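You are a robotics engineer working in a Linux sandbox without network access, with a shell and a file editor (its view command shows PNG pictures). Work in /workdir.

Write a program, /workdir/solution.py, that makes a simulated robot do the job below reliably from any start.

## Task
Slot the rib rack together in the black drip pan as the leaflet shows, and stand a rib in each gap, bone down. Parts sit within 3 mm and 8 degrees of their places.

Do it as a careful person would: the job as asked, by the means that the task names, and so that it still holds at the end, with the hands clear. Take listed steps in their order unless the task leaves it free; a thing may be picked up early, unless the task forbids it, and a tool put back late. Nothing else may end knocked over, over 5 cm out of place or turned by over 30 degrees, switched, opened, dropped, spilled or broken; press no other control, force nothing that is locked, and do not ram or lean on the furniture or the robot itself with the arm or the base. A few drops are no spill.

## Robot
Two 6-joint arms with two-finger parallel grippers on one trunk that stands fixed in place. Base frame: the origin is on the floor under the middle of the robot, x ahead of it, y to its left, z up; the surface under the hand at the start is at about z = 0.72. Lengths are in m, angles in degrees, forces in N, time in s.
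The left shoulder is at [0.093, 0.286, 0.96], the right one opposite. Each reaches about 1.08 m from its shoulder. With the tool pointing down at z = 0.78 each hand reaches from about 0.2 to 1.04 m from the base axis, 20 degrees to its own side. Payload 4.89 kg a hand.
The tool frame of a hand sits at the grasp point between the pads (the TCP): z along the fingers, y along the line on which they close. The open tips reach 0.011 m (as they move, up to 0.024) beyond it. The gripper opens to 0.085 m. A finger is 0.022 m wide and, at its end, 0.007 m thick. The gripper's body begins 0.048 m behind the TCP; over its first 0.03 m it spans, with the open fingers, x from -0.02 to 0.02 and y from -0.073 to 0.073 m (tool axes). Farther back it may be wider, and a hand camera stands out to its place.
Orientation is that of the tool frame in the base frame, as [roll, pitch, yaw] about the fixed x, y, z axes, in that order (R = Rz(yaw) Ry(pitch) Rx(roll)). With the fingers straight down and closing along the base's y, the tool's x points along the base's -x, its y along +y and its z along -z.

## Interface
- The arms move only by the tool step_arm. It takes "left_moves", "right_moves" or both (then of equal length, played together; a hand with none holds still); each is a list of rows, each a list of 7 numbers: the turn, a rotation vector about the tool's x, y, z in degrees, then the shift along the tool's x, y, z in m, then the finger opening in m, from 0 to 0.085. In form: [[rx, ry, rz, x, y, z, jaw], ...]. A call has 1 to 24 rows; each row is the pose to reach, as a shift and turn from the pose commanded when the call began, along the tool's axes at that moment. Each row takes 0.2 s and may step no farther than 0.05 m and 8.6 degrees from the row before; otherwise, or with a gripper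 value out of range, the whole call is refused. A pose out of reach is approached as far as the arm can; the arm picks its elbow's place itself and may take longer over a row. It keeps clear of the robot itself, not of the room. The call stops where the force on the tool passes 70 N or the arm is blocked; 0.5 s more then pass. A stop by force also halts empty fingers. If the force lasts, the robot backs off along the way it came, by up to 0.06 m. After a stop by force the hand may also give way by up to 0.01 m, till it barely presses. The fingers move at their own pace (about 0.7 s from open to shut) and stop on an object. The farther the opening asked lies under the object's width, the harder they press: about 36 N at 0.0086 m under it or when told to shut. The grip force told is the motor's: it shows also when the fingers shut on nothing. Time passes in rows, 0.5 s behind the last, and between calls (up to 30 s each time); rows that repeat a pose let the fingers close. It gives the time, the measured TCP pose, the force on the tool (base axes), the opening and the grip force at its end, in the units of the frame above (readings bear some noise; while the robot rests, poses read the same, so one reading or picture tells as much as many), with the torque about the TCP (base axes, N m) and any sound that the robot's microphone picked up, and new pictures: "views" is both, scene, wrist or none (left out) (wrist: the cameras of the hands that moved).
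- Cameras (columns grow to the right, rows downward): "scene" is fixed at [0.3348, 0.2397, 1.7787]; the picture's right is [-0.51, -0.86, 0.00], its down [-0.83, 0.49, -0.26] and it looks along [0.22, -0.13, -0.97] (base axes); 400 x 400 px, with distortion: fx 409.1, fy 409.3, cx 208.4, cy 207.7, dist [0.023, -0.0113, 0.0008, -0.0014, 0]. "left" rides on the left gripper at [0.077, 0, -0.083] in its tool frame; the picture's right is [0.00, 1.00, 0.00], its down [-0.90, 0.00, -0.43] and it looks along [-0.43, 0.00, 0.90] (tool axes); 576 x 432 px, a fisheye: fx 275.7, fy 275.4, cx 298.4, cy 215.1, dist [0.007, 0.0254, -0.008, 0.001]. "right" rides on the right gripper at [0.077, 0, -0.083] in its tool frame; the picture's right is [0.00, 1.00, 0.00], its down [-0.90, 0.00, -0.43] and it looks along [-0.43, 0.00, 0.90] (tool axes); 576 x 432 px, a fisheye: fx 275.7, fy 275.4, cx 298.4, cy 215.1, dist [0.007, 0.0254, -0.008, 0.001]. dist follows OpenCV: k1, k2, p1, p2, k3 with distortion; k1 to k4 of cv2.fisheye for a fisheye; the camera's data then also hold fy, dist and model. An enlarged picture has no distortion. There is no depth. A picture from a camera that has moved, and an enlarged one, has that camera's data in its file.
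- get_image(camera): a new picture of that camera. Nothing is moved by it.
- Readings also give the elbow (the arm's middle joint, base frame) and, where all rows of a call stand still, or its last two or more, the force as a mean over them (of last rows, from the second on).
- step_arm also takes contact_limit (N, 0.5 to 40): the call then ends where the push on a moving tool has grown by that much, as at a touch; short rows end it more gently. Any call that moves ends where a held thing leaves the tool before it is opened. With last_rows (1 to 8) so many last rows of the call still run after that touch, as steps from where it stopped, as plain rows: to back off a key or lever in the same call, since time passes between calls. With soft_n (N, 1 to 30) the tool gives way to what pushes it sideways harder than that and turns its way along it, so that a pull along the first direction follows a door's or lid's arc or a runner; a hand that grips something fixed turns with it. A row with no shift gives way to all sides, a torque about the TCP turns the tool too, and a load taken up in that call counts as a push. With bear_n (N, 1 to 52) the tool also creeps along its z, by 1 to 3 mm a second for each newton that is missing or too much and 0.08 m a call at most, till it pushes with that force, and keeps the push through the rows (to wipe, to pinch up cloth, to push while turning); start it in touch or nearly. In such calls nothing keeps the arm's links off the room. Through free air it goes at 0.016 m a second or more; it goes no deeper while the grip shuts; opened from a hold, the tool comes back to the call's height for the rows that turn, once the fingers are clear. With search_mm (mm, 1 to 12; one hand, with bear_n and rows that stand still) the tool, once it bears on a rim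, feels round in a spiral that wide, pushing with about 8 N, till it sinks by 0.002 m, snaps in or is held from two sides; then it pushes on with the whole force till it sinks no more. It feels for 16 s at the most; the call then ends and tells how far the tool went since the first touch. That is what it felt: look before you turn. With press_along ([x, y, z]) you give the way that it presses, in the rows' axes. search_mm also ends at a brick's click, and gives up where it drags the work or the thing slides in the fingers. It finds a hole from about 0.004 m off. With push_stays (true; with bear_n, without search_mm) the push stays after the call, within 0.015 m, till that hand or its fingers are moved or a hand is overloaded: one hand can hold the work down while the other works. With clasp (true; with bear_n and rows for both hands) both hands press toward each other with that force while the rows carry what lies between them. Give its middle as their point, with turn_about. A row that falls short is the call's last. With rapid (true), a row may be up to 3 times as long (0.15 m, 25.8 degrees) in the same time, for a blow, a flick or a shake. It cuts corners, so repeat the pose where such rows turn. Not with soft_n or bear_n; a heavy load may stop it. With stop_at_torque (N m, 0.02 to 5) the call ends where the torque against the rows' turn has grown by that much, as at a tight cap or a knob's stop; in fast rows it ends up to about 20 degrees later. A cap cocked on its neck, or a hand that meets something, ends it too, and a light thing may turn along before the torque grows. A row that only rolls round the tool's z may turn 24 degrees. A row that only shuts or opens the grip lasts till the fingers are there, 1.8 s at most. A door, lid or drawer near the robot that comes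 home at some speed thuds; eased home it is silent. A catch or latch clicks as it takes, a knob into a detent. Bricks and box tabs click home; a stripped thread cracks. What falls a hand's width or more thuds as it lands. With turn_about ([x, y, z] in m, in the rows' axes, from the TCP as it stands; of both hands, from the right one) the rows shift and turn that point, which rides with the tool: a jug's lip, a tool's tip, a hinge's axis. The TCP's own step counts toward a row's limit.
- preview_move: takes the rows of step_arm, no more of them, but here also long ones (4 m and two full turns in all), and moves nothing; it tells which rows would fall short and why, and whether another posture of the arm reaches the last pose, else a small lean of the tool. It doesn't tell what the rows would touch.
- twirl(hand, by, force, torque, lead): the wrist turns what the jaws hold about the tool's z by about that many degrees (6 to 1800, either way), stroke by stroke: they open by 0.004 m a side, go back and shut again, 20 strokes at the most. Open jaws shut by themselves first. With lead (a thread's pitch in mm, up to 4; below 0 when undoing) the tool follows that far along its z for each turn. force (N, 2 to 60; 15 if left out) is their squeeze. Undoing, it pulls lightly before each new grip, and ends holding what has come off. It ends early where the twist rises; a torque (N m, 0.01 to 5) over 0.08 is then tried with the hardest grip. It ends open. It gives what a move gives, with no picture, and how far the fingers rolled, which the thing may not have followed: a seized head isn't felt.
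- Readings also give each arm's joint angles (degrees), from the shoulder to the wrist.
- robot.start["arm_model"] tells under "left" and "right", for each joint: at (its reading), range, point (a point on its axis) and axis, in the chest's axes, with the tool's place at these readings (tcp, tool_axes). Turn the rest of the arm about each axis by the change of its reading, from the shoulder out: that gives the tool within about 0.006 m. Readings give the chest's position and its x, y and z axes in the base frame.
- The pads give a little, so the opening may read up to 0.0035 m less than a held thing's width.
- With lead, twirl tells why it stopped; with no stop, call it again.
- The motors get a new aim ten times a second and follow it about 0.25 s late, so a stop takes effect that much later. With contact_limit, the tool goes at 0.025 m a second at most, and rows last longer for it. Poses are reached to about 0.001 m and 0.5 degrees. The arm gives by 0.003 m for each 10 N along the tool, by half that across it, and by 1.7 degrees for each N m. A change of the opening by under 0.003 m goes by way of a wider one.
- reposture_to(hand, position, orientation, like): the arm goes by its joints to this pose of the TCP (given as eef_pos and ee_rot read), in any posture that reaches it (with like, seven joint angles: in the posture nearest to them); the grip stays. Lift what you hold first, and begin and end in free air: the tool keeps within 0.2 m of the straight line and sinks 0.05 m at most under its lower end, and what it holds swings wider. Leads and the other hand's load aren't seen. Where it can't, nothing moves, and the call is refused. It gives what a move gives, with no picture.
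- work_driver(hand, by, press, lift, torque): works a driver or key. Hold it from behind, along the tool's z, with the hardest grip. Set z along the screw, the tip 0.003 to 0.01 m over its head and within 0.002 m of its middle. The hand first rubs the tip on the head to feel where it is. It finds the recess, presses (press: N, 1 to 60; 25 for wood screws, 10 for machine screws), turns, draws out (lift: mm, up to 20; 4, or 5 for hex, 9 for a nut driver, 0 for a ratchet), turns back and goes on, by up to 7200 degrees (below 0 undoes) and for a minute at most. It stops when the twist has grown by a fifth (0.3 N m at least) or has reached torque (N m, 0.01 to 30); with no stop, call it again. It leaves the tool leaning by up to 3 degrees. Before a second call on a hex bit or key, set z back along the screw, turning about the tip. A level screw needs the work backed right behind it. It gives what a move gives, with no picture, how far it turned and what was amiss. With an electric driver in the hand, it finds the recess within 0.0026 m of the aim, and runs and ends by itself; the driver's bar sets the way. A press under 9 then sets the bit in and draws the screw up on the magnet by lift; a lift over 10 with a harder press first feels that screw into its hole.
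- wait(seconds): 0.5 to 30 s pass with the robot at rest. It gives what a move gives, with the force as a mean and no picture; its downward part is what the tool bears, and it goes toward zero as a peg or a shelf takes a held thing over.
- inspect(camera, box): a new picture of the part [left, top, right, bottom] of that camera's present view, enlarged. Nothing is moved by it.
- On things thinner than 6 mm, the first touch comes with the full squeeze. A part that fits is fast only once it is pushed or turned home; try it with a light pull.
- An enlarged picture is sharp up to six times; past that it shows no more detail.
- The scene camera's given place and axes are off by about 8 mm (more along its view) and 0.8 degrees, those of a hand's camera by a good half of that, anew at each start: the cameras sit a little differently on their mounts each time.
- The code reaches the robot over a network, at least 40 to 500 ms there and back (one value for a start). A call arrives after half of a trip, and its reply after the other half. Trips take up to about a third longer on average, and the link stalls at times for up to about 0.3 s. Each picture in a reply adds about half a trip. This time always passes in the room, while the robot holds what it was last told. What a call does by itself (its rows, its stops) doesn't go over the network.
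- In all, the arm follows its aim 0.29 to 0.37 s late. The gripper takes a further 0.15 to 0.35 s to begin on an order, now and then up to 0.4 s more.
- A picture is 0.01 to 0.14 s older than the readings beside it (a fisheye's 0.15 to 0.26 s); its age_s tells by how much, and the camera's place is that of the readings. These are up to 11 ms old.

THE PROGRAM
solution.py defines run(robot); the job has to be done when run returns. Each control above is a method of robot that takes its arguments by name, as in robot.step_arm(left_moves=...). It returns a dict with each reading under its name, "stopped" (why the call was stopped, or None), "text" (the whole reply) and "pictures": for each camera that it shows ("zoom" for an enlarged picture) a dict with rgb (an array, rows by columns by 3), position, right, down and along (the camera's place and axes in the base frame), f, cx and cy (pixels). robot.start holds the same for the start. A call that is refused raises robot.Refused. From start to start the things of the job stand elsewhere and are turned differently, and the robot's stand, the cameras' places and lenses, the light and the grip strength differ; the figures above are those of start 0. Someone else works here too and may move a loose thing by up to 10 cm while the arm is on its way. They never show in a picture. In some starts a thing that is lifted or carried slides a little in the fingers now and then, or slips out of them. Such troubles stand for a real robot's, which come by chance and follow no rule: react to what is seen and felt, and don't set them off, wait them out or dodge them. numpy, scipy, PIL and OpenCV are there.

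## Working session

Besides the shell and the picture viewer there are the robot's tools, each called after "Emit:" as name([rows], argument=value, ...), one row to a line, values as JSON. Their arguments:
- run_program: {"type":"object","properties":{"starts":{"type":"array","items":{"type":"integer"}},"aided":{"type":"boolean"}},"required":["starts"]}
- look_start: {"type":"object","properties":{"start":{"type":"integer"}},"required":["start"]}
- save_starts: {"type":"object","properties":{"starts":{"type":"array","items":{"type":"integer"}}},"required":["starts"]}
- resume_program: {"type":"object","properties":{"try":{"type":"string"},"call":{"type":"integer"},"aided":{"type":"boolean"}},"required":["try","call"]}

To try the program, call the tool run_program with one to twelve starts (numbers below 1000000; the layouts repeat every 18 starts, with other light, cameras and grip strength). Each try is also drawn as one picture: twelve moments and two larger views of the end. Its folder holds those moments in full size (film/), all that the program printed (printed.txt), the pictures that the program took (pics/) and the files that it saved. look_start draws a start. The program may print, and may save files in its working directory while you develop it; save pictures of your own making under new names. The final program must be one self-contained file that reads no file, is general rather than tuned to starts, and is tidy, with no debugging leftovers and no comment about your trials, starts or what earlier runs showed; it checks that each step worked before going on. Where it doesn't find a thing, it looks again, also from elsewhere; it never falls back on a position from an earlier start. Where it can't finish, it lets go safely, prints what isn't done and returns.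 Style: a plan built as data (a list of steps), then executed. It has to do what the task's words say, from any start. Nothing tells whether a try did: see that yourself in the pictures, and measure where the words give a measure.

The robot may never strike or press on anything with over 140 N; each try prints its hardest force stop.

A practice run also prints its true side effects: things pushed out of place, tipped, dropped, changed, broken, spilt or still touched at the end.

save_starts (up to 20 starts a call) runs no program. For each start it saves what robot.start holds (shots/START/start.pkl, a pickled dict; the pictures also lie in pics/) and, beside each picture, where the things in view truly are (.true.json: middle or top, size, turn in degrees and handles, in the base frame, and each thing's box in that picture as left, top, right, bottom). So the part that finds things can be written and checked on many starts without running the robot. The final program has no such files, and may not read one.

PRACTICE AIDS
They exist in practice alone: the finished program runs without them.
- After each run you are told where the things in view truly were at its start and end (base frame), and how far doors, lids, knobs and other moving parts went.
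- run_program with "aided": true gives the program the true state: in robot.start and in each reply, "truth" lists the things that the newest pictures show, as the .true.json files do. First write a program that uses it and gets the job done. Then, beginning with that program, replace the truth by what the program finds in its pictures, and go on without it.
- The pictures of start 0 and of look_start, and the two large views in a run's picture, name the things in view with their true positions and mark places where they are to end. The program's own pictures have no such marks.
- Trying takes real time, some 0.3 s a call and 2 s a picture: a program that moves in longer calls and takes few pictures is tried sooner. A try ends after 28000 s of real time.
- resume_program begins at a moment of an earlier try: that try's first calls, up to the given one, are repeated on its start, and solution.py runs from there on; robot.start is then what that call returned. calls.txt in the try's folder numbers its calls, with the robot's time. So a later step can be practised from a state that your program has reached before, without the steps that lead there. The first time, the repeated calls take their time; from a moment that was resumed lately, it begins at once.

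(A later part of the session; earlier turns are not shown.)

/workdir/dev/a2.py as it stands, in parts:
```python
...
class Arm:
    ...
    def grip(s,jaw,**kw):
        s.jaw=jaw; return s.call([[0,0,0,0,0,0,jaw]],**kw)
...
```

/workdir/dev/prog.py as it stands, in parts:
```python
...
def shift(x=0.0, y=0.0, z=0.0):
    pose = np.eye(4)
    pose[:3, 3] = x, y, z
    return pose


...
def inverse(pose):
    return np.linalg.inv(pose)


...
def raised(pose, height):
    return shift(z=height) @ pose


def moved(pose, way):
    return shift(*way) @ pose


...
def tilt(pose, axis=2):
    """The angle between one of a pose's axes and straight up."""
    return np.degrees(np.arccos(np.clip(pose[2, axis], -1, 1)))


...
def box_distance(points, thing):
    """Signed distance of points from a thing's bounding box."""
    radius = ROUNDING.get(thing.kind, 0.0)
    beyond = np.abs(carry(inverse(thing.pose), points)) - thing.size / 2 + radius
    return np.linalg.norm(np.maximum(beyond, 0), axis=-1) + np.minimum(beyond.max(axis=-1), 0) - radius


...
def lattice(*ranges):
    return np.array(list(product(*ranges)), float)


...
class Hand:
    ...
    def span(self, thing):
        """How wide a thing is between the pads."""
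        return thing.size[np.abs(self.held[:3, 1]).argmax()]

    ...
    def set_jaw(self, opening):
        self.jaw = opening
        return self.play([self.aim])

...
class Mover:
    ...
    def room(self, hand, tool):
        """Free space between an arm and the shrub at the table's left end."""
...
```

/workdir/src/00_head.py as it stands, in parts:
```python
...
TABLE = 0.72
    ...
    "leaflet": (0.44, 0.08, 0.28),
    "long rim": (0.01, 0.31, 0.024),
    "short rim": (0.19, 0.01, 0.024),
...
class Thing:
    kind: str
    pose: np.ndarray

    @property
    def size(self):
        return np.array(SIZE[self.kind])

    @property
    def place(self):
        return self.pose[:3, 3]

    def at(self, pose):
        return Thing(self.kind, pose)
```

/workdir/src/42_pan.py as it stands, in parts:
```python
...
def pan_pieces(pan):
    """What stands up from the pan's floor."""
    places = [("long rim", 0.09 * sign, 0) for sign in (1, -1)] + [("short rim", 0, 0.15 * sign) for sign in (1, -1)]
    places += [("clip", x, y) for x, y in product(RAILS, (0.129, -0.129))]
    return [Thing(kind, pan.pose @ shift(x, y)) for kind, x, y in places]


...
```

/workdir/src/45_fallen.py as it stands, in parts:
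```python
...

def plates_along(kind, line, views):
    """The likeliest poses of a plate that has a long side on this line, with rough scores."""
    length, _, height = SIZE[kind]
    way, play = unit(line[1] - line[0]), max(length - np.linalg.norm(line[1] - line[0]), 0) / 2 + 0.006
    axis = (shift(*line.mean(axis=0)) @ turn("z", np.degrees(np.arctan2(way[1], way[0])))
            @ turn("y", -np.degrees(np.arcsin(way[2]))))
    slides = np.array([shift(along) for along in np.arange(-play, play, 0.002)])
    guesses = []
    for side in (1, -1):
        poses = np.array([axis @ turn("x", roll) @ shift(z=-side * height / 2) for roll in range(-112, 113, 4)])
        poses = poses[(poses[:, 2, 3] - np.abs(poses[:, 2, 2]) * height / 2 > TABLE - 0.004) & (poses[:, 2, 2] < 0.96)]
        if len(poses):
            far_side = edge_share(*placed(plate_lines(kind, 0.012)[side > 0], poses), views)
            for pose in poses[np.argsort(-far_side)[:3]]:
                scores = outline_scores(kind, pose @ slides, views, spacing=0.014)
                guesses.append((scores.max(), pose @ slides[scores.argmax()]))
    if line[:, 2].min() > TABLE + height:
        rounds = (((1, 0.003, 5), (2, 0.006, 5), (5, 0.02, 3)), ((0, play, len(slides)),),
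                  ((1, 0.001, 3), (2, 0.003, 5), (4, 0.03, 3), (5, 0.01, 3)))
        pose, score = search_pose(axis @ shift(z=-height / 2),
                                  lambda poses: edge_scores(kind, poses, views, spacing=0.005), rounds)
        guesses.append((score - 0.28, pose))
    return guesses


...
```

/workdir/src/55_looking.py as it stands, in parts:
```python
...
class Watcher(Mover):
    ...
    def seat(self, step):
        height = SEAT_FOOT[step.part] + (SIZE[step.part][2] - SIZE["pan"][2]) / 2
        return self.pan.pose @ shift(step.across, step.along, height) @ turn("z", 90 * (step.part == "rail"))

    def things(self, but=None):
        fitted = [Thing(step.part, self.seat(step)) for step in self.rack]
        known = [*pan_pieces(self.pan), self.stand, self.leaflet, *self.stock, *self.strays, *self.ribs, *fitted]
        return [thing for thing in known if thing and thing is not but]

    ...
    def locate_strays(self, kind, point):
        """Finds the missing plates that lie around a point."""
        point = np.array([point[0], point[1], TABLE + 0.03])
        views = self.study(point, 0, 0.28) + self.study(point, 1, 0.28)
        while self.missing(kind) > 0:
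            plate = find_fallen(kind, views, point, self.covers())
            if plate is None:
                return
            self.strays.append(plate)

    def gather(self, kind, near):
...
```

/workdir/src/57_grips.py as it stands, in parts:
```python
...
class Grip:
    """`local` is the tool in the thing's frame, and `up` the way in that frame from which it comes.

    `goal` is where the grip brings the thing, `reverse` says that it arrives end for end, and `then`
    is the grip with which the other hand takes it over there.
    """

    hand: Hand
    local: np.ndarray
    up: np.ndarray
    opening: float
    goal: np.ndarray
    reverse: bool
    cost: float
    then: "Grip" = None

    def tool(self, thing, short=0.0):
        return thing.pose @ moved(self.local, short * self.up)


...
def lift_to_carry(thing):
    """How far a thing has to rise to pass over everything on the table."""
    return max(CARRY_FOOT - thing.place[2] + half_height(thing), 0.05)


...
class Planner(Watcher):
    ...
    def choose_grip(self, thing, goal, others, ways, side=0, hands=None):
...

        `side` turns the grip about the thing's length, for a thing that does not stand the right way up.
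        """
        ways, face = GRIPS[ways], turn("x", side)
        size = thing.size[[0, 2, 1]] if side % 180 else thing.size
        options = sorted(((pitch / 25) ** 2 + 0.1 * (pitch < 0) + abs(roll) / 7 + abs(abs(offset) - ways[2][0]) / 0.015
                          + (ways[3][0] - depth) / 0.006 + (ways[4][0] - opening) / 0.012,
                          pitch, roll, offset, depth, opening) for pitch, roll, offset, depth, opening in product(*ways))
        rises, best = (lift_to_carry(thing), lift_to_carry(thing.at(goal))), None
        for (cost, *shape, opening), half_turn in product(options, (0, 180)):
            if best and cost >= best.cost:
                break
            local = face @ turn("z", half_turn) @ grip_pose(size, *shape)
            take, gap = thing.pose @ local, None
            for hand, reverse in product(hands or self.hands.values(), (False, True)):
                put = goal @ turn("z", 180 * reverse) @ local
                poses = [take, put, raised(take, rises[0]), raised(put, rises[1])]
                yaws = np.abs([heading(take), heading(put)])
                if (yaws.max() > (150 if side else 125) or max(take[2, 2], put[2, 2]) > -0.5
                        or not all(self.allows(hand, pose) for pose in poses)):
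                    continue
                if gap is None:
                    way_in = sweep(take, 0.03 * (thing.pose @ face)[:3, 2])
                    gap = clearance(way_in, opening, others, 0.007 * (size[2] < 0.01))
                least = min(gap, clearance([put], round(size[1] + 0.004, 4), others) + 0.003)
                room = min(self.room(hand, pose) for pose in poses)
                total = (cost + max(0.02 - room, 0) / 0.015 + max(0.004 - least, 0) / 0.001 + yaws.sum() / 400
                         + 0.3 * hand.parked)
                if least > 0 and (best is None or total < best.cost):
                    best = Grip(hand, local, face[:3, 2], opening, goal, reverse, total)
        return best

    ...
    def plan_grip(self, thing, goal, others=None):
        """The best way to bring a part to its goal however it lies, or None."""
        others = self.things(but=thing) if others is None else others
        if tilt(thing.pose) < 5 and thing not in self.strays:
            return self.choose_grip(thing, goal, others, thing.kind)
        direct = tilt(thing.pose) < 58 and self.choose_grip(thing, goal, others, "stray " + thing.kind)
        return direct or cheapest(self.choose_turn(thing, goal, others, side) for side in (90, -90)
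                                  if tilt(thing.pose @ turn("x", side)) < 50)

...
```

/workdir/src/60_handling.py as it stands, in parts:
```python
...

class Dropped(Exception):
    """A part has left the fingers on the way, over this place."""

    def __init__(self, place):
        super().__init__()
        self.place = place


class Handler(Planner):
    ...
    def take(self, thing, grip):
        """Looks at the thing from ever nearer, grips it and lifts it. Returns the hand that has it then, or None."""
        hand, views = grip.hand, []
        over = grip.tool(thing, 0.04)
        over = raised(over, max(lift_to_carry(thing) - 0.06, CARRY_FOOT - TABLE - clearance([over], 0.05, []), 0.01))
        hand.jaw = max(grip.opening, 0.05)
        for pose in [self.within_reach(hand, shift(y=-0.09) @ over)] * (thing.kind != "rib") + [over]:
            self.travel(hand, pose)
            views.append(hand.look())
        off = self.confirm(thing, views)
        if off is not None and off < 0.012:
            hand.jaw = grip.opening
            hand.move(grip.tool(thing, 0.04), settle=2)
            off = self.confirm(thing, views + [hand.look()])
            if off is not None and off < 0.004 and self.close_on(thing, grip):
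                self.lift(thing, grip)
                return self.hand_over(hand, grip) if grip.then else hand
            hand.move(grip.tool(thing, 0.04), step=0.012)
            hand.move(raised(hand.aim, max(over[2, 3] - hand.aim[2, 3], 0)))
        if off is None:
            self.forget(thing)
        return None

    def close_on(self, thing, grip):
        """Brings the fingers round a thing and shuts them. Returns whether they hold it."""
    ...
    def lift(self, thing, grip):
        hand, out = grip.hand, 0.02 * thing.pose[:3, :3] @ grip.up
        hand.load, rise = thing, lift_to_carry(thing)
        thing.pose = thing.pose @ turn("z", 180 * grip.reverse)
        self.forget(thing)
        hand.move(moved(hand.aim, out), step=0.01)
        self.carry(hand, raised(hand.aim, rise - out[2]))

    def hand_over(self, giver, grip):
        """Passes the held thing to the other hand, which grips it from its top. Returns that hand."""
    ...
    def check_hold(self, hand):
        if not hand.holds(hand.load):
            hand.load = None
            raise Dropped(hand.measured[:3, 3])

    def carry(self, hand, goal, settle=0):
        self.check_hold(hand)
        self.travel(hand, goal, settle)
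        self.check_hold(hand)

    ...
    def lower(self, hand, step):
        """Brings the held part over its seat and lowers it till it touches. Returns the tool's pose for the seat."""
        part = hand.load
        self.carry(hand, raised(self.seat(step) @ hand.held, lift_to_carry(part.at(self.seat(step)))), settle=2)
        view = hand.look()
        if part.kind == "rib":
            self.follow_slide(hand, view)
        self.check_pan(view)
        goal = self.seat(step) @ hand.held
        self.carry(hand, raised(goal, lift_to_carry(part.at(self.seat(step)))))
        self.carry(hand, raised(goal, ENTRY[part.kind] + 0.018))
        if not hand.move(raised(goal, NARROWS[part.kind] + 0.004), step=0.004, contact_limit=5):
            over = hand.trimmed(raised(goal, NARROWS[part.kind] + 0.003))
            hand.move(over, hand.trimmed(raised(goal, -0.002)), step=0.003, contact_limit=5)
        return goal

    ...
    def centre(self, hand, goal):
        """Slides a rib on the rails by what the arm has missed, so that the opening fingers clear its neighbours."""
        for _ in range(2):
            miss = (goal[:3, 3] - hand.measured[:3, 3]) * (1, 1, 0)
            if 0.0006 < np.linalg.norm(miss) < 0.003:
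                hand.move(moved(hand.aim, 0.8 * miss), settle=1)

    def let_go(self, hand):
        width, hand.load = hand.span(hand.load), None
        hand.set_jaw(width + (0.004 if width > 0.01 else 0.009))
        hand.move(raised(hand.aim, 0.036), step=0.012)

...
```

```bash
cd /workdir; cat dev/build.py dev/spy.py dev/brief.py dev/rand.py dev/slip.py dev/lg.py; python3 dev/build.py; wc -l solution.py; ls runs | tail -30
```

```text
import sys,glob
parts=[open(f).read().rstrip('\n') for f in sorted(glob.glob('/workdir/src/[0-9]*.py'))]
src='\n\n\n'.join(parts)+'\n'
open('/workdir/dev/prog.py','w').write(src)
for extra in sys.argv[1:]: src+='\n\n'+open(f'/workdir/dev/{extra}.py').read()
open('/workdir/solution.py','w').write(src)
compile(src,'solution','exec'); print(len(src.split('\n')),'lines')
# ---- dev only: logging proxy
import pickle as _pk, sys as _sys, traceback as _tb
_K={'long slotted rail':'rail','divider plate':'divider','rubbed beef rib':'rib','black drip pan':'pan','grooved plate stand':'stand'}
class _Spy:
    log=[]; truth=[]; clock=0; n=0
    def __init__(s,r): s._r=r; s.start=r.start; s.Refused=r.Refused; s._keep('start',{},r.start)
    def _keep(s,name,kw,o):
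        _Spy.clock=o.get('clock',_Spy.clock); _Spy.truth=[t for t in o.get('truth',[]) if t['name'] in _K]
        f=_sys._getframe(2); st=[]
        while f is not None and len(st)<14: st.append(f.f_code.co_name); f=f.f_back
        d={k:v for k,v in o.items() if k not in('pictures','truth','arm_model','text')}
        d.update(call=_Spy.n,name=name,stack=st,truth=[{k:v for k,v in t.items() if k!='box'} for t in _Spy.truth],pics=list(o.get('pictures',{})),kw={k:(v if 'moves' not in k else (len(v),v[-1])) for k,v in kw.items()})
        d['notes']=[l for l in o.get('text','').split('\n') if any(w in l for w in('leant','sound','left the','short','reach','heard'))]
        if 'bear_n' in kw: d['text']=o.get('text','')
        _Spy.log.append(d); _Spy.n+=1
    def __getattr__(s,name):
        def call(**kw):
            o=getattr(s._r,name)(**kw); s._keep(name,kw,o); return o
        return call
def _note(*a): _Spy.log.append(dict(note=a,clock=_Spy.clock,call=_Spy.n-1))
def _watch(owner,name,show):
    f=getattr(owner,name) if owner else globals()[name]
    def g(*a,**k):
        try: r=f(*a,**k)
        except Exception as e: _note(name,'raised',repr(e)); raise
        _note(name,*show(r,*a)); return r
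    if owner: setattr(owner,name,g)
    else: globals()[name]=g
_run=run
def run(robot):
    try: _run(_Spy(robot))
    except Exception: _note('crash',_tb.format_exc()); print(_tb.format_exc()[-200:])
    finally: _pk.dump(_Spy.log,open('log.pkl','wb'))
_watch(Handler,'lower',lambda r,s,h,st:(st.name,r.copy(),h.measured[:3,3]-r[:3,3]))
_watch(Handler,'work_in',lambda r,s,h,g,w:(w,r))
_watch(Handler,'feel_height',lambda r,s,h,st:(st.name,r))
_watch(Handler,'take',lambda r,s,t,g:(t.kind,g.hand.side,r and r.side,t.pose.copy(),g.cost,g.local.copy()))
_watch(Handler,'shove',lambda r,s,p:(p.thing.pose.copy(),p.hand.side,p.stroke,p.cost))
_watch(Handler,'close_on',lambda r,s,t,g:(t.kind,g.hand.side,r,g.hand.width,g.hand.force,g.hand.held))
_watch(Handler,'hand_over',lambda r,s,h,g:(h.side,g.goal.copy()))
_watch(Watcher,'gather',lambda r,s,k,p:(k,s.missing(k),len(s.strays)))
_watch(None,'find_fallen',lambda r,*a:(r and r.pose.copy(),r and round(tilt(r.pose))))
_watch(Handler,'set_down',lambda r,s,h,p:(p.copy(),))
_watch(Watcher,'confirm',lambda r,s,t,v:(t.kind,r,t.pose.copy()))
_watch(Watcher,'locate_pan',lambda r,s,*a:(s.pan.pose.copy(),))
_watch(Watcher,'check_pan',lambda r,s,*a:(s.pan.pose.copy(),))
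_watch(Watcher,'locate_plates',lambda r,s,*a:(s.stand.pose.copy(),''.join(p.kind[0] for p in s.stock)))
_watch(Watcher,'locate_ribs',lambda r,s,*a:(len(s.ribs),[(*np.round(x.place,3).tolist(),round(tilt(x.pose))) for x in s.ribs]))
_watch(Watcher,'survey',lambda r,s,*a:(len(s.ribs),s.leaflet and s.leaflet.pose.copy()))
_watch(None,'calibrate',lambda r,v:(len(r),_pk.dump({x.hand.side:x.hand.mount for x in v},open('mount.pkl','wb'))))
from lg import *
import os
for pat in sys.argv[1:]:
  for d in sorted(glob.glob('/workdir/runs/'+pat)):
    if not os.path.exists(d+'/log.pkl'): continue
    out=[]
    for e in pickle.load(open(d+'/log.pkl','rb')):
        if 'note' not in e:
            if e.get('stopped') and 'as much as' not in e['stopped'] and 'bear_n' not in e['kw']: out.append(f"!!{e['call']}:{e['stopped'][:30]}")
            continue
        n=e['note']; k=n[0]
        if len(n)>1 and isinstance(n[1],str) and n[1]=='raised': out.append(f"{k}:{n[2][:8]}@{e['call']}")
        elif k=='take': out.append(n[1][0:2]+(n[3] or 'NO')[0].upper()+('' if n[3] else f"@{e['call']}"))
        elif k=='SLIP': out.append(f"SLIP-{n[1]}@{e['call']}")
        elif k=='feel_height' and (n[2] is None or abs(n[2])>0.001): out.append(f"h={n[2] and round(n[2]*1000,1)}@{e['call']}")
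        elif k=='work_in' and n[2]>0.0025: out.append(f"w{n[2]*1000:.0f}")
        elif k in('shove','hand_over','set_down'): out.append(f"{k}@{e['call']}")
        elif k=='gather': out.append(f"g({n[2]},{n[3]})")
        elif k=='find_fallen': out.append(f"ff={n[2]}")
        elif k=='locate_ribs': out.append(f"lr{n[1]}"+''.join(f"/{x[3]}" for x in n[2] if x[3]>10))
        elif k=='crash': out.append('CRASH '+n[1][-100:])
    print(os.path.basename(d),*out)
# ---- dev only: one random slip a run
_run0=_run
def _run(robot):
    rng=np.random.default_rng(int(np.asarray(robot.start['pictures']['scene']['rgb']).sum()))
    _Slip.plan={int(rng.integers(0,11)):int(rng.integers(1,6) if rng.random()<0.5 else rng.integers(6,30))}
    _note('plan',_Slip.plan); _run0(robot)
# ---- dev only: lets go of chosen parts at a random moment of their way
class _Slip:
    rng=None; plan={}; picks=0; left=None
_play=Hand.play
def _slipping(self,poses,**o):
    if self.load is None or _Slip.left is None or o: return _play(self,poses,**o)
    if _Slip.left>=len(poses): _Slip.left-=len(poses); return _play(self,poses,**o)
    n,_Slip.left=_Slip.left,None; back=inverse(self.aim); part=poses[:min(n+4,24)]; n=min(n,len(part)-1)
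    rows=[[*map(float,np.degrees(c[3:])),*map(float,c[:3]),float(self.jaw if k<n else min(self.width+0.012,0.085))] for k,c in enumerate(untwist(back@p) for p in part)]
    self.reply=self.robot.step_arm(**{self.side+'_moves':rows})
    self.reply=self.robot.step_arm(**{self.side+'_moves':[[0,0,0,0,0,0,float(self.jaw)]]})
    self.aim,self.readings=self.measured,0; _note('SLIP',self.load.kind,self.aim.copy())
    return 'the held thing left the tool'
Hand.play=_slipping
_lift=Handler.lift
def _arming(self,thing,grip):
    _Slip.left=_Slip.plan.get(_Slip.picks); _Slip.picks+=1
    return _lift(self,thing,grip)
Handler.lift=_arming
import pickle,sys,glob,numpy as np
np.set_printoptions(suppress=True,precision=4,linewidth=200)
def L(d): return pickle.load(open(glob.glob(f'/workdir/runs/{d}*')[0]+'/log.pkl','rb'))
def side(e): return 'left' if 'left_moves' in e.get('kw',{}) or e.get('kw',{}).get('camera')=='left' else 'right'
if __name__=='__main__':
    log=L(sys.argv[1]); a,b=(int(sys.argv[2]),int(sys.argv[3])) if len(sys.argv)>3 else (0,-1)
    kind=sys.argv[4] if len(sys.argv)>4 else None; last={}
    for e in log:
        if 'note' in e:
            n=e['note']
            if n[0]=='crash': n=(n[0],n[1][-120:].replace('\n',' '))
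            if b<0 or a<=e['call']<=b: print(e['call'],round(e['clock']),*[(np.round(x[:3,3],4) if getattr(x,'shape',0)==(4,4) else round(float(x),4) if isinstance(x,float) else x) for x in n][:6])
            continue
        if e['notes'] or (e.get('stopped') and 'as much as' not in e['stopped']): print('  !!',e['call'],e.get('clock'),[s for s in e['stack'] if s not in('play','move','g','call','_slipping')][:3],e['notes'],(e.get('stopped') or '')[:90])
        if a<=e['call']<=b:
            s=side(e); st=[x for x in e['stack'] if x not in('play','move','g','call','_slipping','run')][:2]
            if s+'_eef_pos' in e: print(e['call'],e['clock'],s[0],*st,e[s+'_eef_pos'],e[s+'_ee_rot'],'w',e[s+'_width'],'F',e[s+'_force'],'STOP' if e['stopped'] else '',end=' ')
            else: print(e['call'],'pic',s[0],*st,end=' ')
            if kind:
                now={tuple(t['centre'])+(t['yaw'],t['tilt']) for t in e['truth'] if kind in t['name']}
                print(*[x for x in now if x not in last],end=''); last.update(dict.fromkeys(now))
            print()
1966 lines
1965 solution.py
017_start71
018_start73
018_start74
018_start75
018_start76
018_start78
018_start79
018_start80
018_start81
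018_start82
018_start83
018_start85
018_start87
019_start103
019_start94
019_start99
020_start108
020_start110
020_start113
020_start120
020_start122
020_start125
021_start126
021_start127
021_start128
021_start132
021_start136
021_start137
021_start142
022_start142
```

```bash
cd /workdir/dev; python3 brief.py '021_*'; python3 lg.py 021_start126 | awk '$1>300' | cut -c1-220 | head -120
```

```text
021_start126 raL raL diR w5 diR w7 diL w5 diL w6 shove@247 g(0,0) diL lr4 riR riR !!335:stopped in row 11 (right hand) lower:Dropped(@335 lr4/19 riR riR SLIP-rib@377 lower:Dropped(@377 lr4 riR riR riR shove@457 lr4/13 riR shove@494 lr4/15 riR riR
021_start127 raL raL w5 diR diR SLIP-divider@144 diR w25 diR shove@195 g(0,0) diR lr4 lr4 lr4 riR riR riR riR
021_start128 raL raL diR diR SLIP-divider@146 take:Dropped(@146 g(0,0) diL shove@181 g(0,0) diR shove@219 g(0,0) diR lr4 lr4 riR riR riR riR
021_start132 raL raL diR diR diR w6 diR diR !!205:stopped in row 9 (right hand): lower:Dropped(@205 ff=90 g(0,1) diN@244 diN@258 !!269:stopped in row 1 (left hand):  diN@272 diN@286 diN@300 diN@314 diN@328 diN@342 diN@356
021_start136 raL raL diL diL diL w3 shove@171 g(0,0) diL shove@205 g(0,0) diL lr4 lr4 riR riR riR SLIP-rib@314 take:Dropped(@314 lr4 riR
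021_start137 SLIP-rail@45 take:Dropped(@45 g(0,0) raR w5 raR w3 diR diR diR w5 diR diR lr4 lr4 lr4 riR riR riR riR riR riR
021_start142 raL raL diR diR diR shove@151 g(0,0) shove@164 g(0,0) diR shove@202 g(0,0) diR lr4 lr4 lr4 riR riR riR riR riR riR riR shove@422 lr4/15 riR
303 658 lower a rib in gap 1 [0.7101 0.1268 0.8185] [ 0.0004  0.0001 -0.0013]
325 696 locate_pan [0.7101 0.0439 0.732 ]
325 696 check_pan [0.7101 0.0439 0.732 ]
325 696 confirm rib 0.0017 [0.7087 0.1273 0.786 ]
327 702 confirm rib 0.0008 [ 0.8091 -0.2526  0.7481]
329 704 confirm rib 0.0005 [ 0.809  -0.2521  0.7481]
332 710 close_on rib right True 0.038 [ 1.9 -0.8  1.6]
334 713 take rib right right [ 0.809  -0.2521  0.7481] 0.2115
335 716 lower raised Dropped()
345 733 locate_ribs 4 [(0.738, -0.246, 0.75, 0), (0.752, -0.04, 0.786, 19), (0.711, 0.128, 0.785, 0), (0.599, -0.235, 0.749, 0)]
347 740 confirm rib 0.0009 [ 0.7517 -0.0389  0.7855]
349 742 confirm rib 0.0003 [ 0.752  -0.039   0.7855]
352 748 close_on rib right True 0.0381 [ 0.8 -0.9  0.6]
354 750 take rib right right [ 0.752  -0.039   0.7855] 0.281
356 753 check_pan [0.7103 0.0439 0.732 ]
360 761 lower a rib in gap 2 [0.7102 0.0714 0.8178] [-0.0004  0.0005 -0.0002]
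366 770 check_pan [0.7104 0.0439 0.732 ]
366 770 confirm rib 0.001 [0.7113 0.0717 0.786 ]
368 774 confirm rib 0.0007 [ 0.5993 -0.2361  0.7491]
370 777 confirm rib 0.0003 [ 0.5994 -0.2363  0.7491]
373 782 close_on rib right True 0.038 [ 0.5 -1.4  0.1]
375 785 take rib right right [ 0.5994 -0.2363  0.7491] 0.2183
377 789 SLIP rib [ 0.6313 -0.1646  0.8941]
377 789 lower raised Dropped()
383 798 locate_ribs 4 [(0.739, -0.249, 0.748, 0), (0.608, -0.216, 0.751, 0), (0.711, 0.072, 0.786, 0), (0.711, 0.128, 0.785, 0)]
385 803 confirm rib 0.0003 [ 0.6079 -0.2153  0.7513]
387 805 confirm rib 0.0002 [ 0.6079 -0.2151  0.7513]
390 811 close_on rib right True 0.0379 [ 1.5  0.2 -1. ]
392 814 take rib right right [ 0.6079 -0.2151  0.7513] 0.2059
394 818 check_pan [0.7106 0.0443 0.732 ]
398 826 lower a rib in gap 3 [0.7111 0.0168 0.8184] [-0.0006 -0.0005  0.0003]
403 833 check_pan [0.7106 0.0444 0.732 ]
403 833 confirm rib 0.0009 [0.7101 0.0177 0.786 ]
405 838 confirm rib 0.0016 [ 0.7392 -0.2471  0.7483]
407 840 confirm rib 0.0002 [ 0.7391 -0.2469  0.7483]
410 846 close_on rib right True 0.038 [ 0.5 -1.   0.1]
412 849 take rib right right [ 0.7391 -0.2469  0.7483] 0.2228
414 853 check_pan [0.7108 0.0446 0.732 ]
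418 861 lower a rib in gap 4 [ 0.7109 -0.0379  0.8187] [-0.0004 -0.0001 -0.0014]
422 866 check_pan [0.7109 0.0446 0.732 ]
422 866 confirm rib 0.0027 [ 0.7087 -0.0367  0.786 ]
424 869 confirm rib 0.0001 [ 0.7088 -0.0368  0.786 ]
426 871 confirm rib 0.0002 [ 0.7088 -0.0367  0.786 ]
429 877 close_on rib right True 0.038 [-0.4 -1.   0.7]
431 880 take rib right right [ 0.7088 -0.0367  0.786 ] 4.5893
433 881 check_pan [0.711  0.0446 0.732 ]
437 889 lower a rib in gap 4 [ 0.7122 -0.0379  0.8218] [ 0.0002 -0.0001  0.0002]
441 894 check_pan [0.7111 0.0446 0.732 ]
441 894 confirm rib 0.0007 [ 0.7114 -0.0372  0.786 ]
443 897 check_pan [0.711  0.0445 0.732 ]
443 897 confirm rib 0.0019 [0.7089 0.127  0.786 ]
445 900 check_pan [0.7109 0.0443 0.732 ]
445 900 confirm rib 0.003 [0.711  0.0748 0.786 ]
447 902 check_pan [0.711  0.0446 0.732 ]
447 902 confirm rib 0.0012 [0.7106 0.0181 0.786 ]
449 904 check_pan [0.7111 0.0446 0.732 ]
449 904 confirm rib 0.0007 [ 0.7117 -0.0373  0.786 ]
457 954 shove [0.711  0.0748 0.786 ] right [-0.11    0.0004 -0.    ] 1.7544
463 964 locate_ribs 4 [(0.709, -0.037, 0.787, 0), (0.706, 0.126, 0.789, 0), (0.625, 0.075, 0.773, 13), (0.709, 0.017, 0.79, 0)]
465 969 confirm rib 0.0004 [0.6253 0.0755 0.7728]
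467 971 confirm rib 0.0002 [0.6255 0.0756 0.7728]
470 977 close_on rib right True 0.0383 [-1.2 -1.5  0.3]
472 980 take rib right right [0.6255 0.0756 0.7728] 1.7393
480 991 locate_pan [0.7098 0.0451 0.732 ]
480 991 check_pan [0.7098 0.0451 0.732 ]
484 1000 lower a rib in gap 2 [0.7123 0.0726 0.8235] [0.0002 0.0001 0.0005]
488 1005 check_pan [0.7101 0.0447 0.732 ]
488 1005 confirm rib 0.0023 [0.7084 0.0738 0.786 ]
494 1052 shove [0.7084 0.0738 0.786 ] right [-0.11    0.0006 -0.    ] 2.4462
500 1064 locate_ribs 4 [(0.711, -0.037, 0.786, 0), (0.708, 0.126, 0.787, 0), (0.709, 0.018, 0.787, 0), (0.623, 0.075, 0.772, 15)]
502 1068 confirm rib 0.0003 [0.6228 0.075  0.7721]
504 1070 confirm rib 0.0006 [0.6223 0.075  0.7721]
507 1076 close_on rib right True 0.0381 [-0.5 -1.   1.2]
509 1079 take rib right right [0.6223 0.075  0.7721] 0.3422
511 1081 check_pan [0.7103 0.0444 0.732 ]
515 1089 lower a rib in gap 2 [0.7102 0.0719 0.8177] [-0.0002  0.0006 -0.0001]
520 1096 check_pan [0.7105 0.0442 0.732 ]
520 1096 confirm rib 0.0011 [0.7097 0.0724 0.786 ]
522 1099 check_pan [0.7106 0.0443 0.732 ]
522 1099 confirm rib 0.0029 [0.7093 0.1293 0.786 ]
524 1101 check_pan [0.7107 0.0442 0.732 ]
524 1101 confirm rib 0.0013 [0.7099 0.0726 0.786 ]
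526 1103 check_pan [0.7108 0.0444 0.732 ]
526 1103 confirm rib 0.0014 [0.7106 0.0156 0.786 ]
528 1106 check_pan [0.711  0.0445 0.732 ]
528 1106 confirm rib 0.0014 [ 0.7122 -0.0373  0.786 ]
532 1112 confirm rib 0.0001 [0.7092 0.1293 0.786 ]
534 1114 confirm rib 0.0001 [0.7092 0.1293 0.786 ]
537 1119 close_on rib right True 0.0379 [0.2 0.  0.6]
539 1122 take rib right right [0.7092 0.1293 0.786 ] 2.3232
541 1124 check_pan [0.7109 0.0445 0.732 ]
545 1132 lower a rib in gap 1 [0.7107 0.127  0.8214] [-0.0002  0.0001  0.0001]
549 1138 check_pan [0.7108 0.0444 0.732 ]
549 1138 confirm rib 0.0012 [0.7106 0.1281 0.786 ]
551 1140 check_pan [0.7108 0.0444 0.732 ]
551 1140 confirm rib 0.0012 [0.7106 0.1281 0.786 ]
553 1142 check_pan [0.7108 0.0443 0.732 ]
553 1142 confirm rib 0.0014 [0.7096 0.0726 0.786 ]
555 1145 check_pan [0.7108 0.0445 0.732 ]
555 1145 confirm rib 0.0014 [0.7106 0.0156 0.786 ]
557 1147 check_pan [0.7109 0.0446 0.732 ]
557 1147 confirm rib 0.0013 [ 0.7122 -0.0373  0.786 ]
```

```bash
cd /workdir; python3 - <<'E'
import re
def sub(f,a,b,n=1):
    s=open('src/'+f).read(); assert s.count(a)==n,(f,a,s.count(a)); open('src/'+f,'w').write(s.replace(a,b))
# fumbles + floor + bedding
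sub('00_head.py','''    "long rim": (0.01, 0.31, 0.024),''','''    "floor": (0.19, 0.31, 0.004),
    "long rim": (0.01, 0.31, 0.024),''')
sub('00_head.py','''    pose: np.ndarray

    @property
    def size''','''    pose: np.ndarray
    fumbles: int = 0

    @property
    def size''')
sub('42_pan.py','''    """What stands up from the pan's floor."""''','''    """The pan's floor and what stands up from it."""''')
sub('42_pan.py','''    return [Thing(kind, pan.pose @ shift(x, y)) for kind, x, y in places]''','''    return [Thing("floor", raised(pan.pose, -0.01)), *(Thing(kind, pan.pose @ shift(x, y)) for kind, x, y in places)]''')
sub('45_fallen.py','''def plates_along(kind, line, views):''','''def bedded(plate, things):
    """A flat plate, lowered onto what bears it if it seems to hover just over that."""
    points = carry(plate.pose, plate.size * lattice(np.linspace(-0.36, 0.36, 15), [0], (-0.3, 0, 0.3)))
    gap = min(points[:, 2].min() - TABLE, *(box_distance(points, thing).min() for thing in things)) - plate.size[1] / 2
    return plate.at(raised(plate.pose, -gap)) if abs(tilt(plate.pose) - 90) < 8 and 0 < gap < 0.003 else plate


def plates_along(kind, line, views):''')
sub('55_looking.py','''            self.strays.append(plate)
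''','''            self.strays.append(bedded(plate, self.things()))
''')
sub('57_grips.py','''        others = self.things(but=thing) if others is None else others
''','''        others = self.things(but=thing) if others is None else others
        if thing.fumbles > 1:
            return None
''')
sub('60_handling.py','''            if off is not None and off < 0.004 and self.close_on(thing, grip):
                self.lift(thing, grip)
                return self.hand_over(hand, grip) if grip.then else hand
''','''            if off is not None and off < 0.004:
                if self.close_on(thing, grip):
                    self.lift(thing, grip)
                    return self.hand_over(hand, grip) if grip.then else hand
                thing.fumbles += 1
''')
# regrip from the goal's side
sub('57_grips.py','''    `goal` is where the grip brings the thing, `reverse` says that it arrives end for end, and `then`
    is the grip with which the other hand takes it over there.
    """
''','''    The open fingers come in `aside` of that place. `goal` is where the grip brings the thing, `reverse`
    says that it arrives end for end, and `then` is the grip with which the other hand takes it over there.
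    """
''')
sub('57_grips.py','''    up: np.ndarray
    opening: float
''','''    up: np.ndarray
    aside: float
    opening: float
''')
sub('57_grips.py','''        return thing.pose @ moved(self.local, short * self.up)''','''        return thing.pose @ moved(self.local, short * self.up + (0, self.aside, 0))''')
sub('57_grips.py','''        rises, best = (lift_to_carry(thing), lift_to_carry(thing.at(goal))), None
''','''        rises, best = (lift_to_carry(thing), lift_to_carry(thing.at(goal))), None
        # A thing that is nearly at its goal is approached from there, where its neighbours leave most room.
        miss = carry(inverse(thing.pose), goal[:3, 3])
        aside = np.clip(miss[1], -0.002, 0.002) if np.linalg.norm(miss) < 0.008 else 0.0
''')
sub('57_grips.py','''            take, gap = thing.pose @ local, None''','''            take, gap = thing.pose @ shift(y=aside) @ local, None''')
sub('57_grips.py','''Grip(hand, local, face[:3, 2], opening, goal, reverse, total)''','''Grip(hand, local, face[:3, 2], aside, opening, goal, reverse, total)''')
# spread ribs, small opening
sub('60_handling.py','''        goal = self.seat(step) @ hand.held
        self.carry(hand, raised(goal, lift_to_carry(part.at(self.seat(step)))))
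''','''        goal = self.seat(step) @ shift(y=RIB_SPREAD * step.along * (part.kind == "rib")) @ hand.held
        self.carry(hand, raised(goal, lift_to_carry(part.at(self.seat(step)))))
''')
sub('60_handling.py','''class Dropped(Exception):''','''# The ribs are set this share farther apart than their gaps, so that the opening fingers clear their neighbours.
RIB_SPREAD = 0.011


class Dropped(Exception):''')
sub('60_handling.py','''        width, hand.load = hand.span(hand.load), None
        hand.set_jaw(width + (0.004 if width > 0.01 else 0.009))
''','''        hand.load = None
        hand.set_jaw(hand.width + (0.0034 if hand.width > 0.01 else 0.009))
''')
sub('60_handling.py','''        """Slides a rib on the rails by what the arm has missed, so that the opening fingers clear its neighbours."""''','''        """Slides a rib on the rails by what the arm has missed."""''')
E
grep -n "Grip(" src/*.py dev/off*.py | head; python3 dev/build.py spy; cd dev; export OMP_NUM_THREADS=1 OPENBLAS_NUM_THREADS=1; head -40 offline.py; cat off3.py | head -60
```

```text
src/57_grips.py:111:                    best = Grip(hand, local, face[:3, 2], aside, opening, goal, reverse, total)
2039 lines
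from ds import *
from reach import truth
class R: pass
_ST={}
def stands():
    if not _ST:
        for d in sorted(glob.glob('/workdir/runs/01[4-9]_*')):
            if not os.path.exists(d+'/log.pkl'): continue
            n=int(d.split('start')[1])%18
            for e in pickle.load(open(d+'/log.pkl','rb')):
                T=things(e.get('truth',[]))
                if n not in _ST and sum(t.kind in('rail','divider') for t in T)==7 and any(t.kind=='stand' for t in T): _ST[n]=T
    return _ST
def job(i):
    r=R(); r.start=pickle.load(open(f'/workdir/shots/{i}/start.pkl','rb')); j=Job(r)
    T=things([t for t in truth(i) if 'centre' in t]); g=lambda k:[t for t in T if t.kind==k]
    j.pan=(g('pan') or [find_pan(j.first_views)[0]])[0]; j.stand=(g('stand') or [None])[0]; j.ribs=g('rib'); j.shrub=j.pan.place[:2]+SHRUB_CORNER
    j.leaflet=Thing('leaflet',shift(j.pan.place[0]+0.24,j.pan.place[1],TABLE)@turn('z',90)@turn('x',20)@shift(0,-0.04,0.14))
    j.stock=g('rail')+g('divider')
    if j.stand is not None and len(j.stock)<7:
        j.stock=[Thing('rail',j.stand.pose@shift(0,y,0.0155)) for y in(-0.07,-0.035)]+[Thing('divider',j.stand.pose@shift(x,y,0.0295)) for x,y in((-.076,0),(.076,0),(-.076,.035),(.076,.035),(-.076,.07))]
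    return j
def regular(i):
    j=job(i); out=[]; t0=time.time()
    if j.stand is None: return f'{i} no stand'
    for st in PLAN:
        if st.action!='fit_plate': continue
        for _ in range(2):
            P=j.plates_for(st); g=None
            for p in P:
                g=j.plan_grip(p,j.seat(st))
                if g: break
            if g: out.append(f"{g.hand.side[0]}{g.cost:.1f}"); j.forget(p); j.rack.append(st); break
            u=j.plan_push(P[0],j.seat(st))
            if not u: out.append('NOPUSH'); break
            out.append(f"[{u.hand.side[0]} {np.linalg.norm(u.stroke)*1000:.0f} t{180-tilt(u.tool):.0f} h{heading(u.tool):.0f} {u.cost:.1f}]"); P[0].pose=moved(P[0].pose,u.stroke-0.01*unit(u.stroke))
    loose=list(j.ribs); out.append('|')
    for st in gaps():
        gs=[(j.plan_grip(r,j.seat(st)),r) for r in loose]
        if not gs: break
from offline import *
def solve(a):
    i,case=a; j=job(i); rng=np.random.default_rng(i); j.rack=[s for s in PLAN if s.action=='fit_plate']; j.stock=[]
    if j.stand is None: j.stand=[t for t in stands()[i] if t.kind=='stand'][0]
    if len(j.ribs)<4: return '-'
    j.ribs.sort(key=lambda r:r.place[0]); k=3 if case=='far' else rng.integers(0,4)
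    for r,s in zip(j.ribs[:k],gaps()): j.free_spots.append(r.pose); r.pose=j.seat(s)
    r=j.ribs[k]; st=gaps()[k]; out=[]
    if case=='upside': r.pose=r.pose@turn('x',180)
    if case=='upside gap': j.free_spots.append(r.pose); r.pose=j.seat(st)@turn('x',180)
    if case=='side gap': j.free_spots.append(r.pose); r.pose=raised(j.seat(st),-0.007)@turn('x',90)
    if case=='lean gap': j.free_spots.append(r.pose); r.pose=raised(j.seat(st),0.022)@shift(y=0.008)@turn('x',35)
    if case=='across': j.free_spots.append(r.pose); r.pose=j.pan.pose@shift(0,-0.05,0.088)@turn('z',70); k=0
    def take(t,g): out.append(f"{g.hand.side[0]}{g.cost:.0f}"); return g.hand
    def set_down(h,p): r.pose=shift(*p[:2,3],TABLE+0.021)@levelled(p)@shift(*-p[:3,3]*0)@np.eye(4) if 0 else (levelled(p)@shift(z=TABLE+0.021-p[2,3])@turn('x',90*np.sign(p[2,1])) if tilt(p)>90 else p)
    def shove(u): out.append('p' if u.cost<30 else 'P'); r.pose=moved(r.pose,u.stroke-0.01*unit(u.stroke)); return r.place
    j.take,j.set_down,j.shove=take,set_down,shove
    for _ in range(4):
        j.next_rib(st,0); g=j.plan_grip(r,j.seat(st))
        if g: return ''.join(out)+f"{g.hand.side[0]}{'>' if g.then else ''}{g.cost:.0f}"
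        j.rearrange(r,st)
    return ''.join(out)+'X'
if __name__=='__main__':
    from multiprocessing import Pool
    with Pool(2) as p:
        for case in sys.argv[1:] or ('far','upside','upside gap','side gap','lean gap','across'):
            t0=time.time(); print(case,':',*p.map(solve,[(i,case) for i in range(18)],1),f'{time.time()-t0:.0f}s',flush=True)
```

```bash
cd /workdir/dev; export OMP_NUM_THREADS=1 OPENBLAS_NUM_THREADS=1; timeout 550 python3 off3.py far 'side gap'
```

```text
far : r0 r1 r1 r0 r0 pr3 r1 r0 r0 r0 r1 r1 r0 r0 r1 r1 r1 l3 12s
side gap : pl>1 pl>2 pl>1 pl>1 pl>2 pl>2 pl>2 pl>1 pl>2 pl>2 pl>1 l>2 pl>2 pl>1 l>2 pl>1 pl>2 pl>2 225s
```

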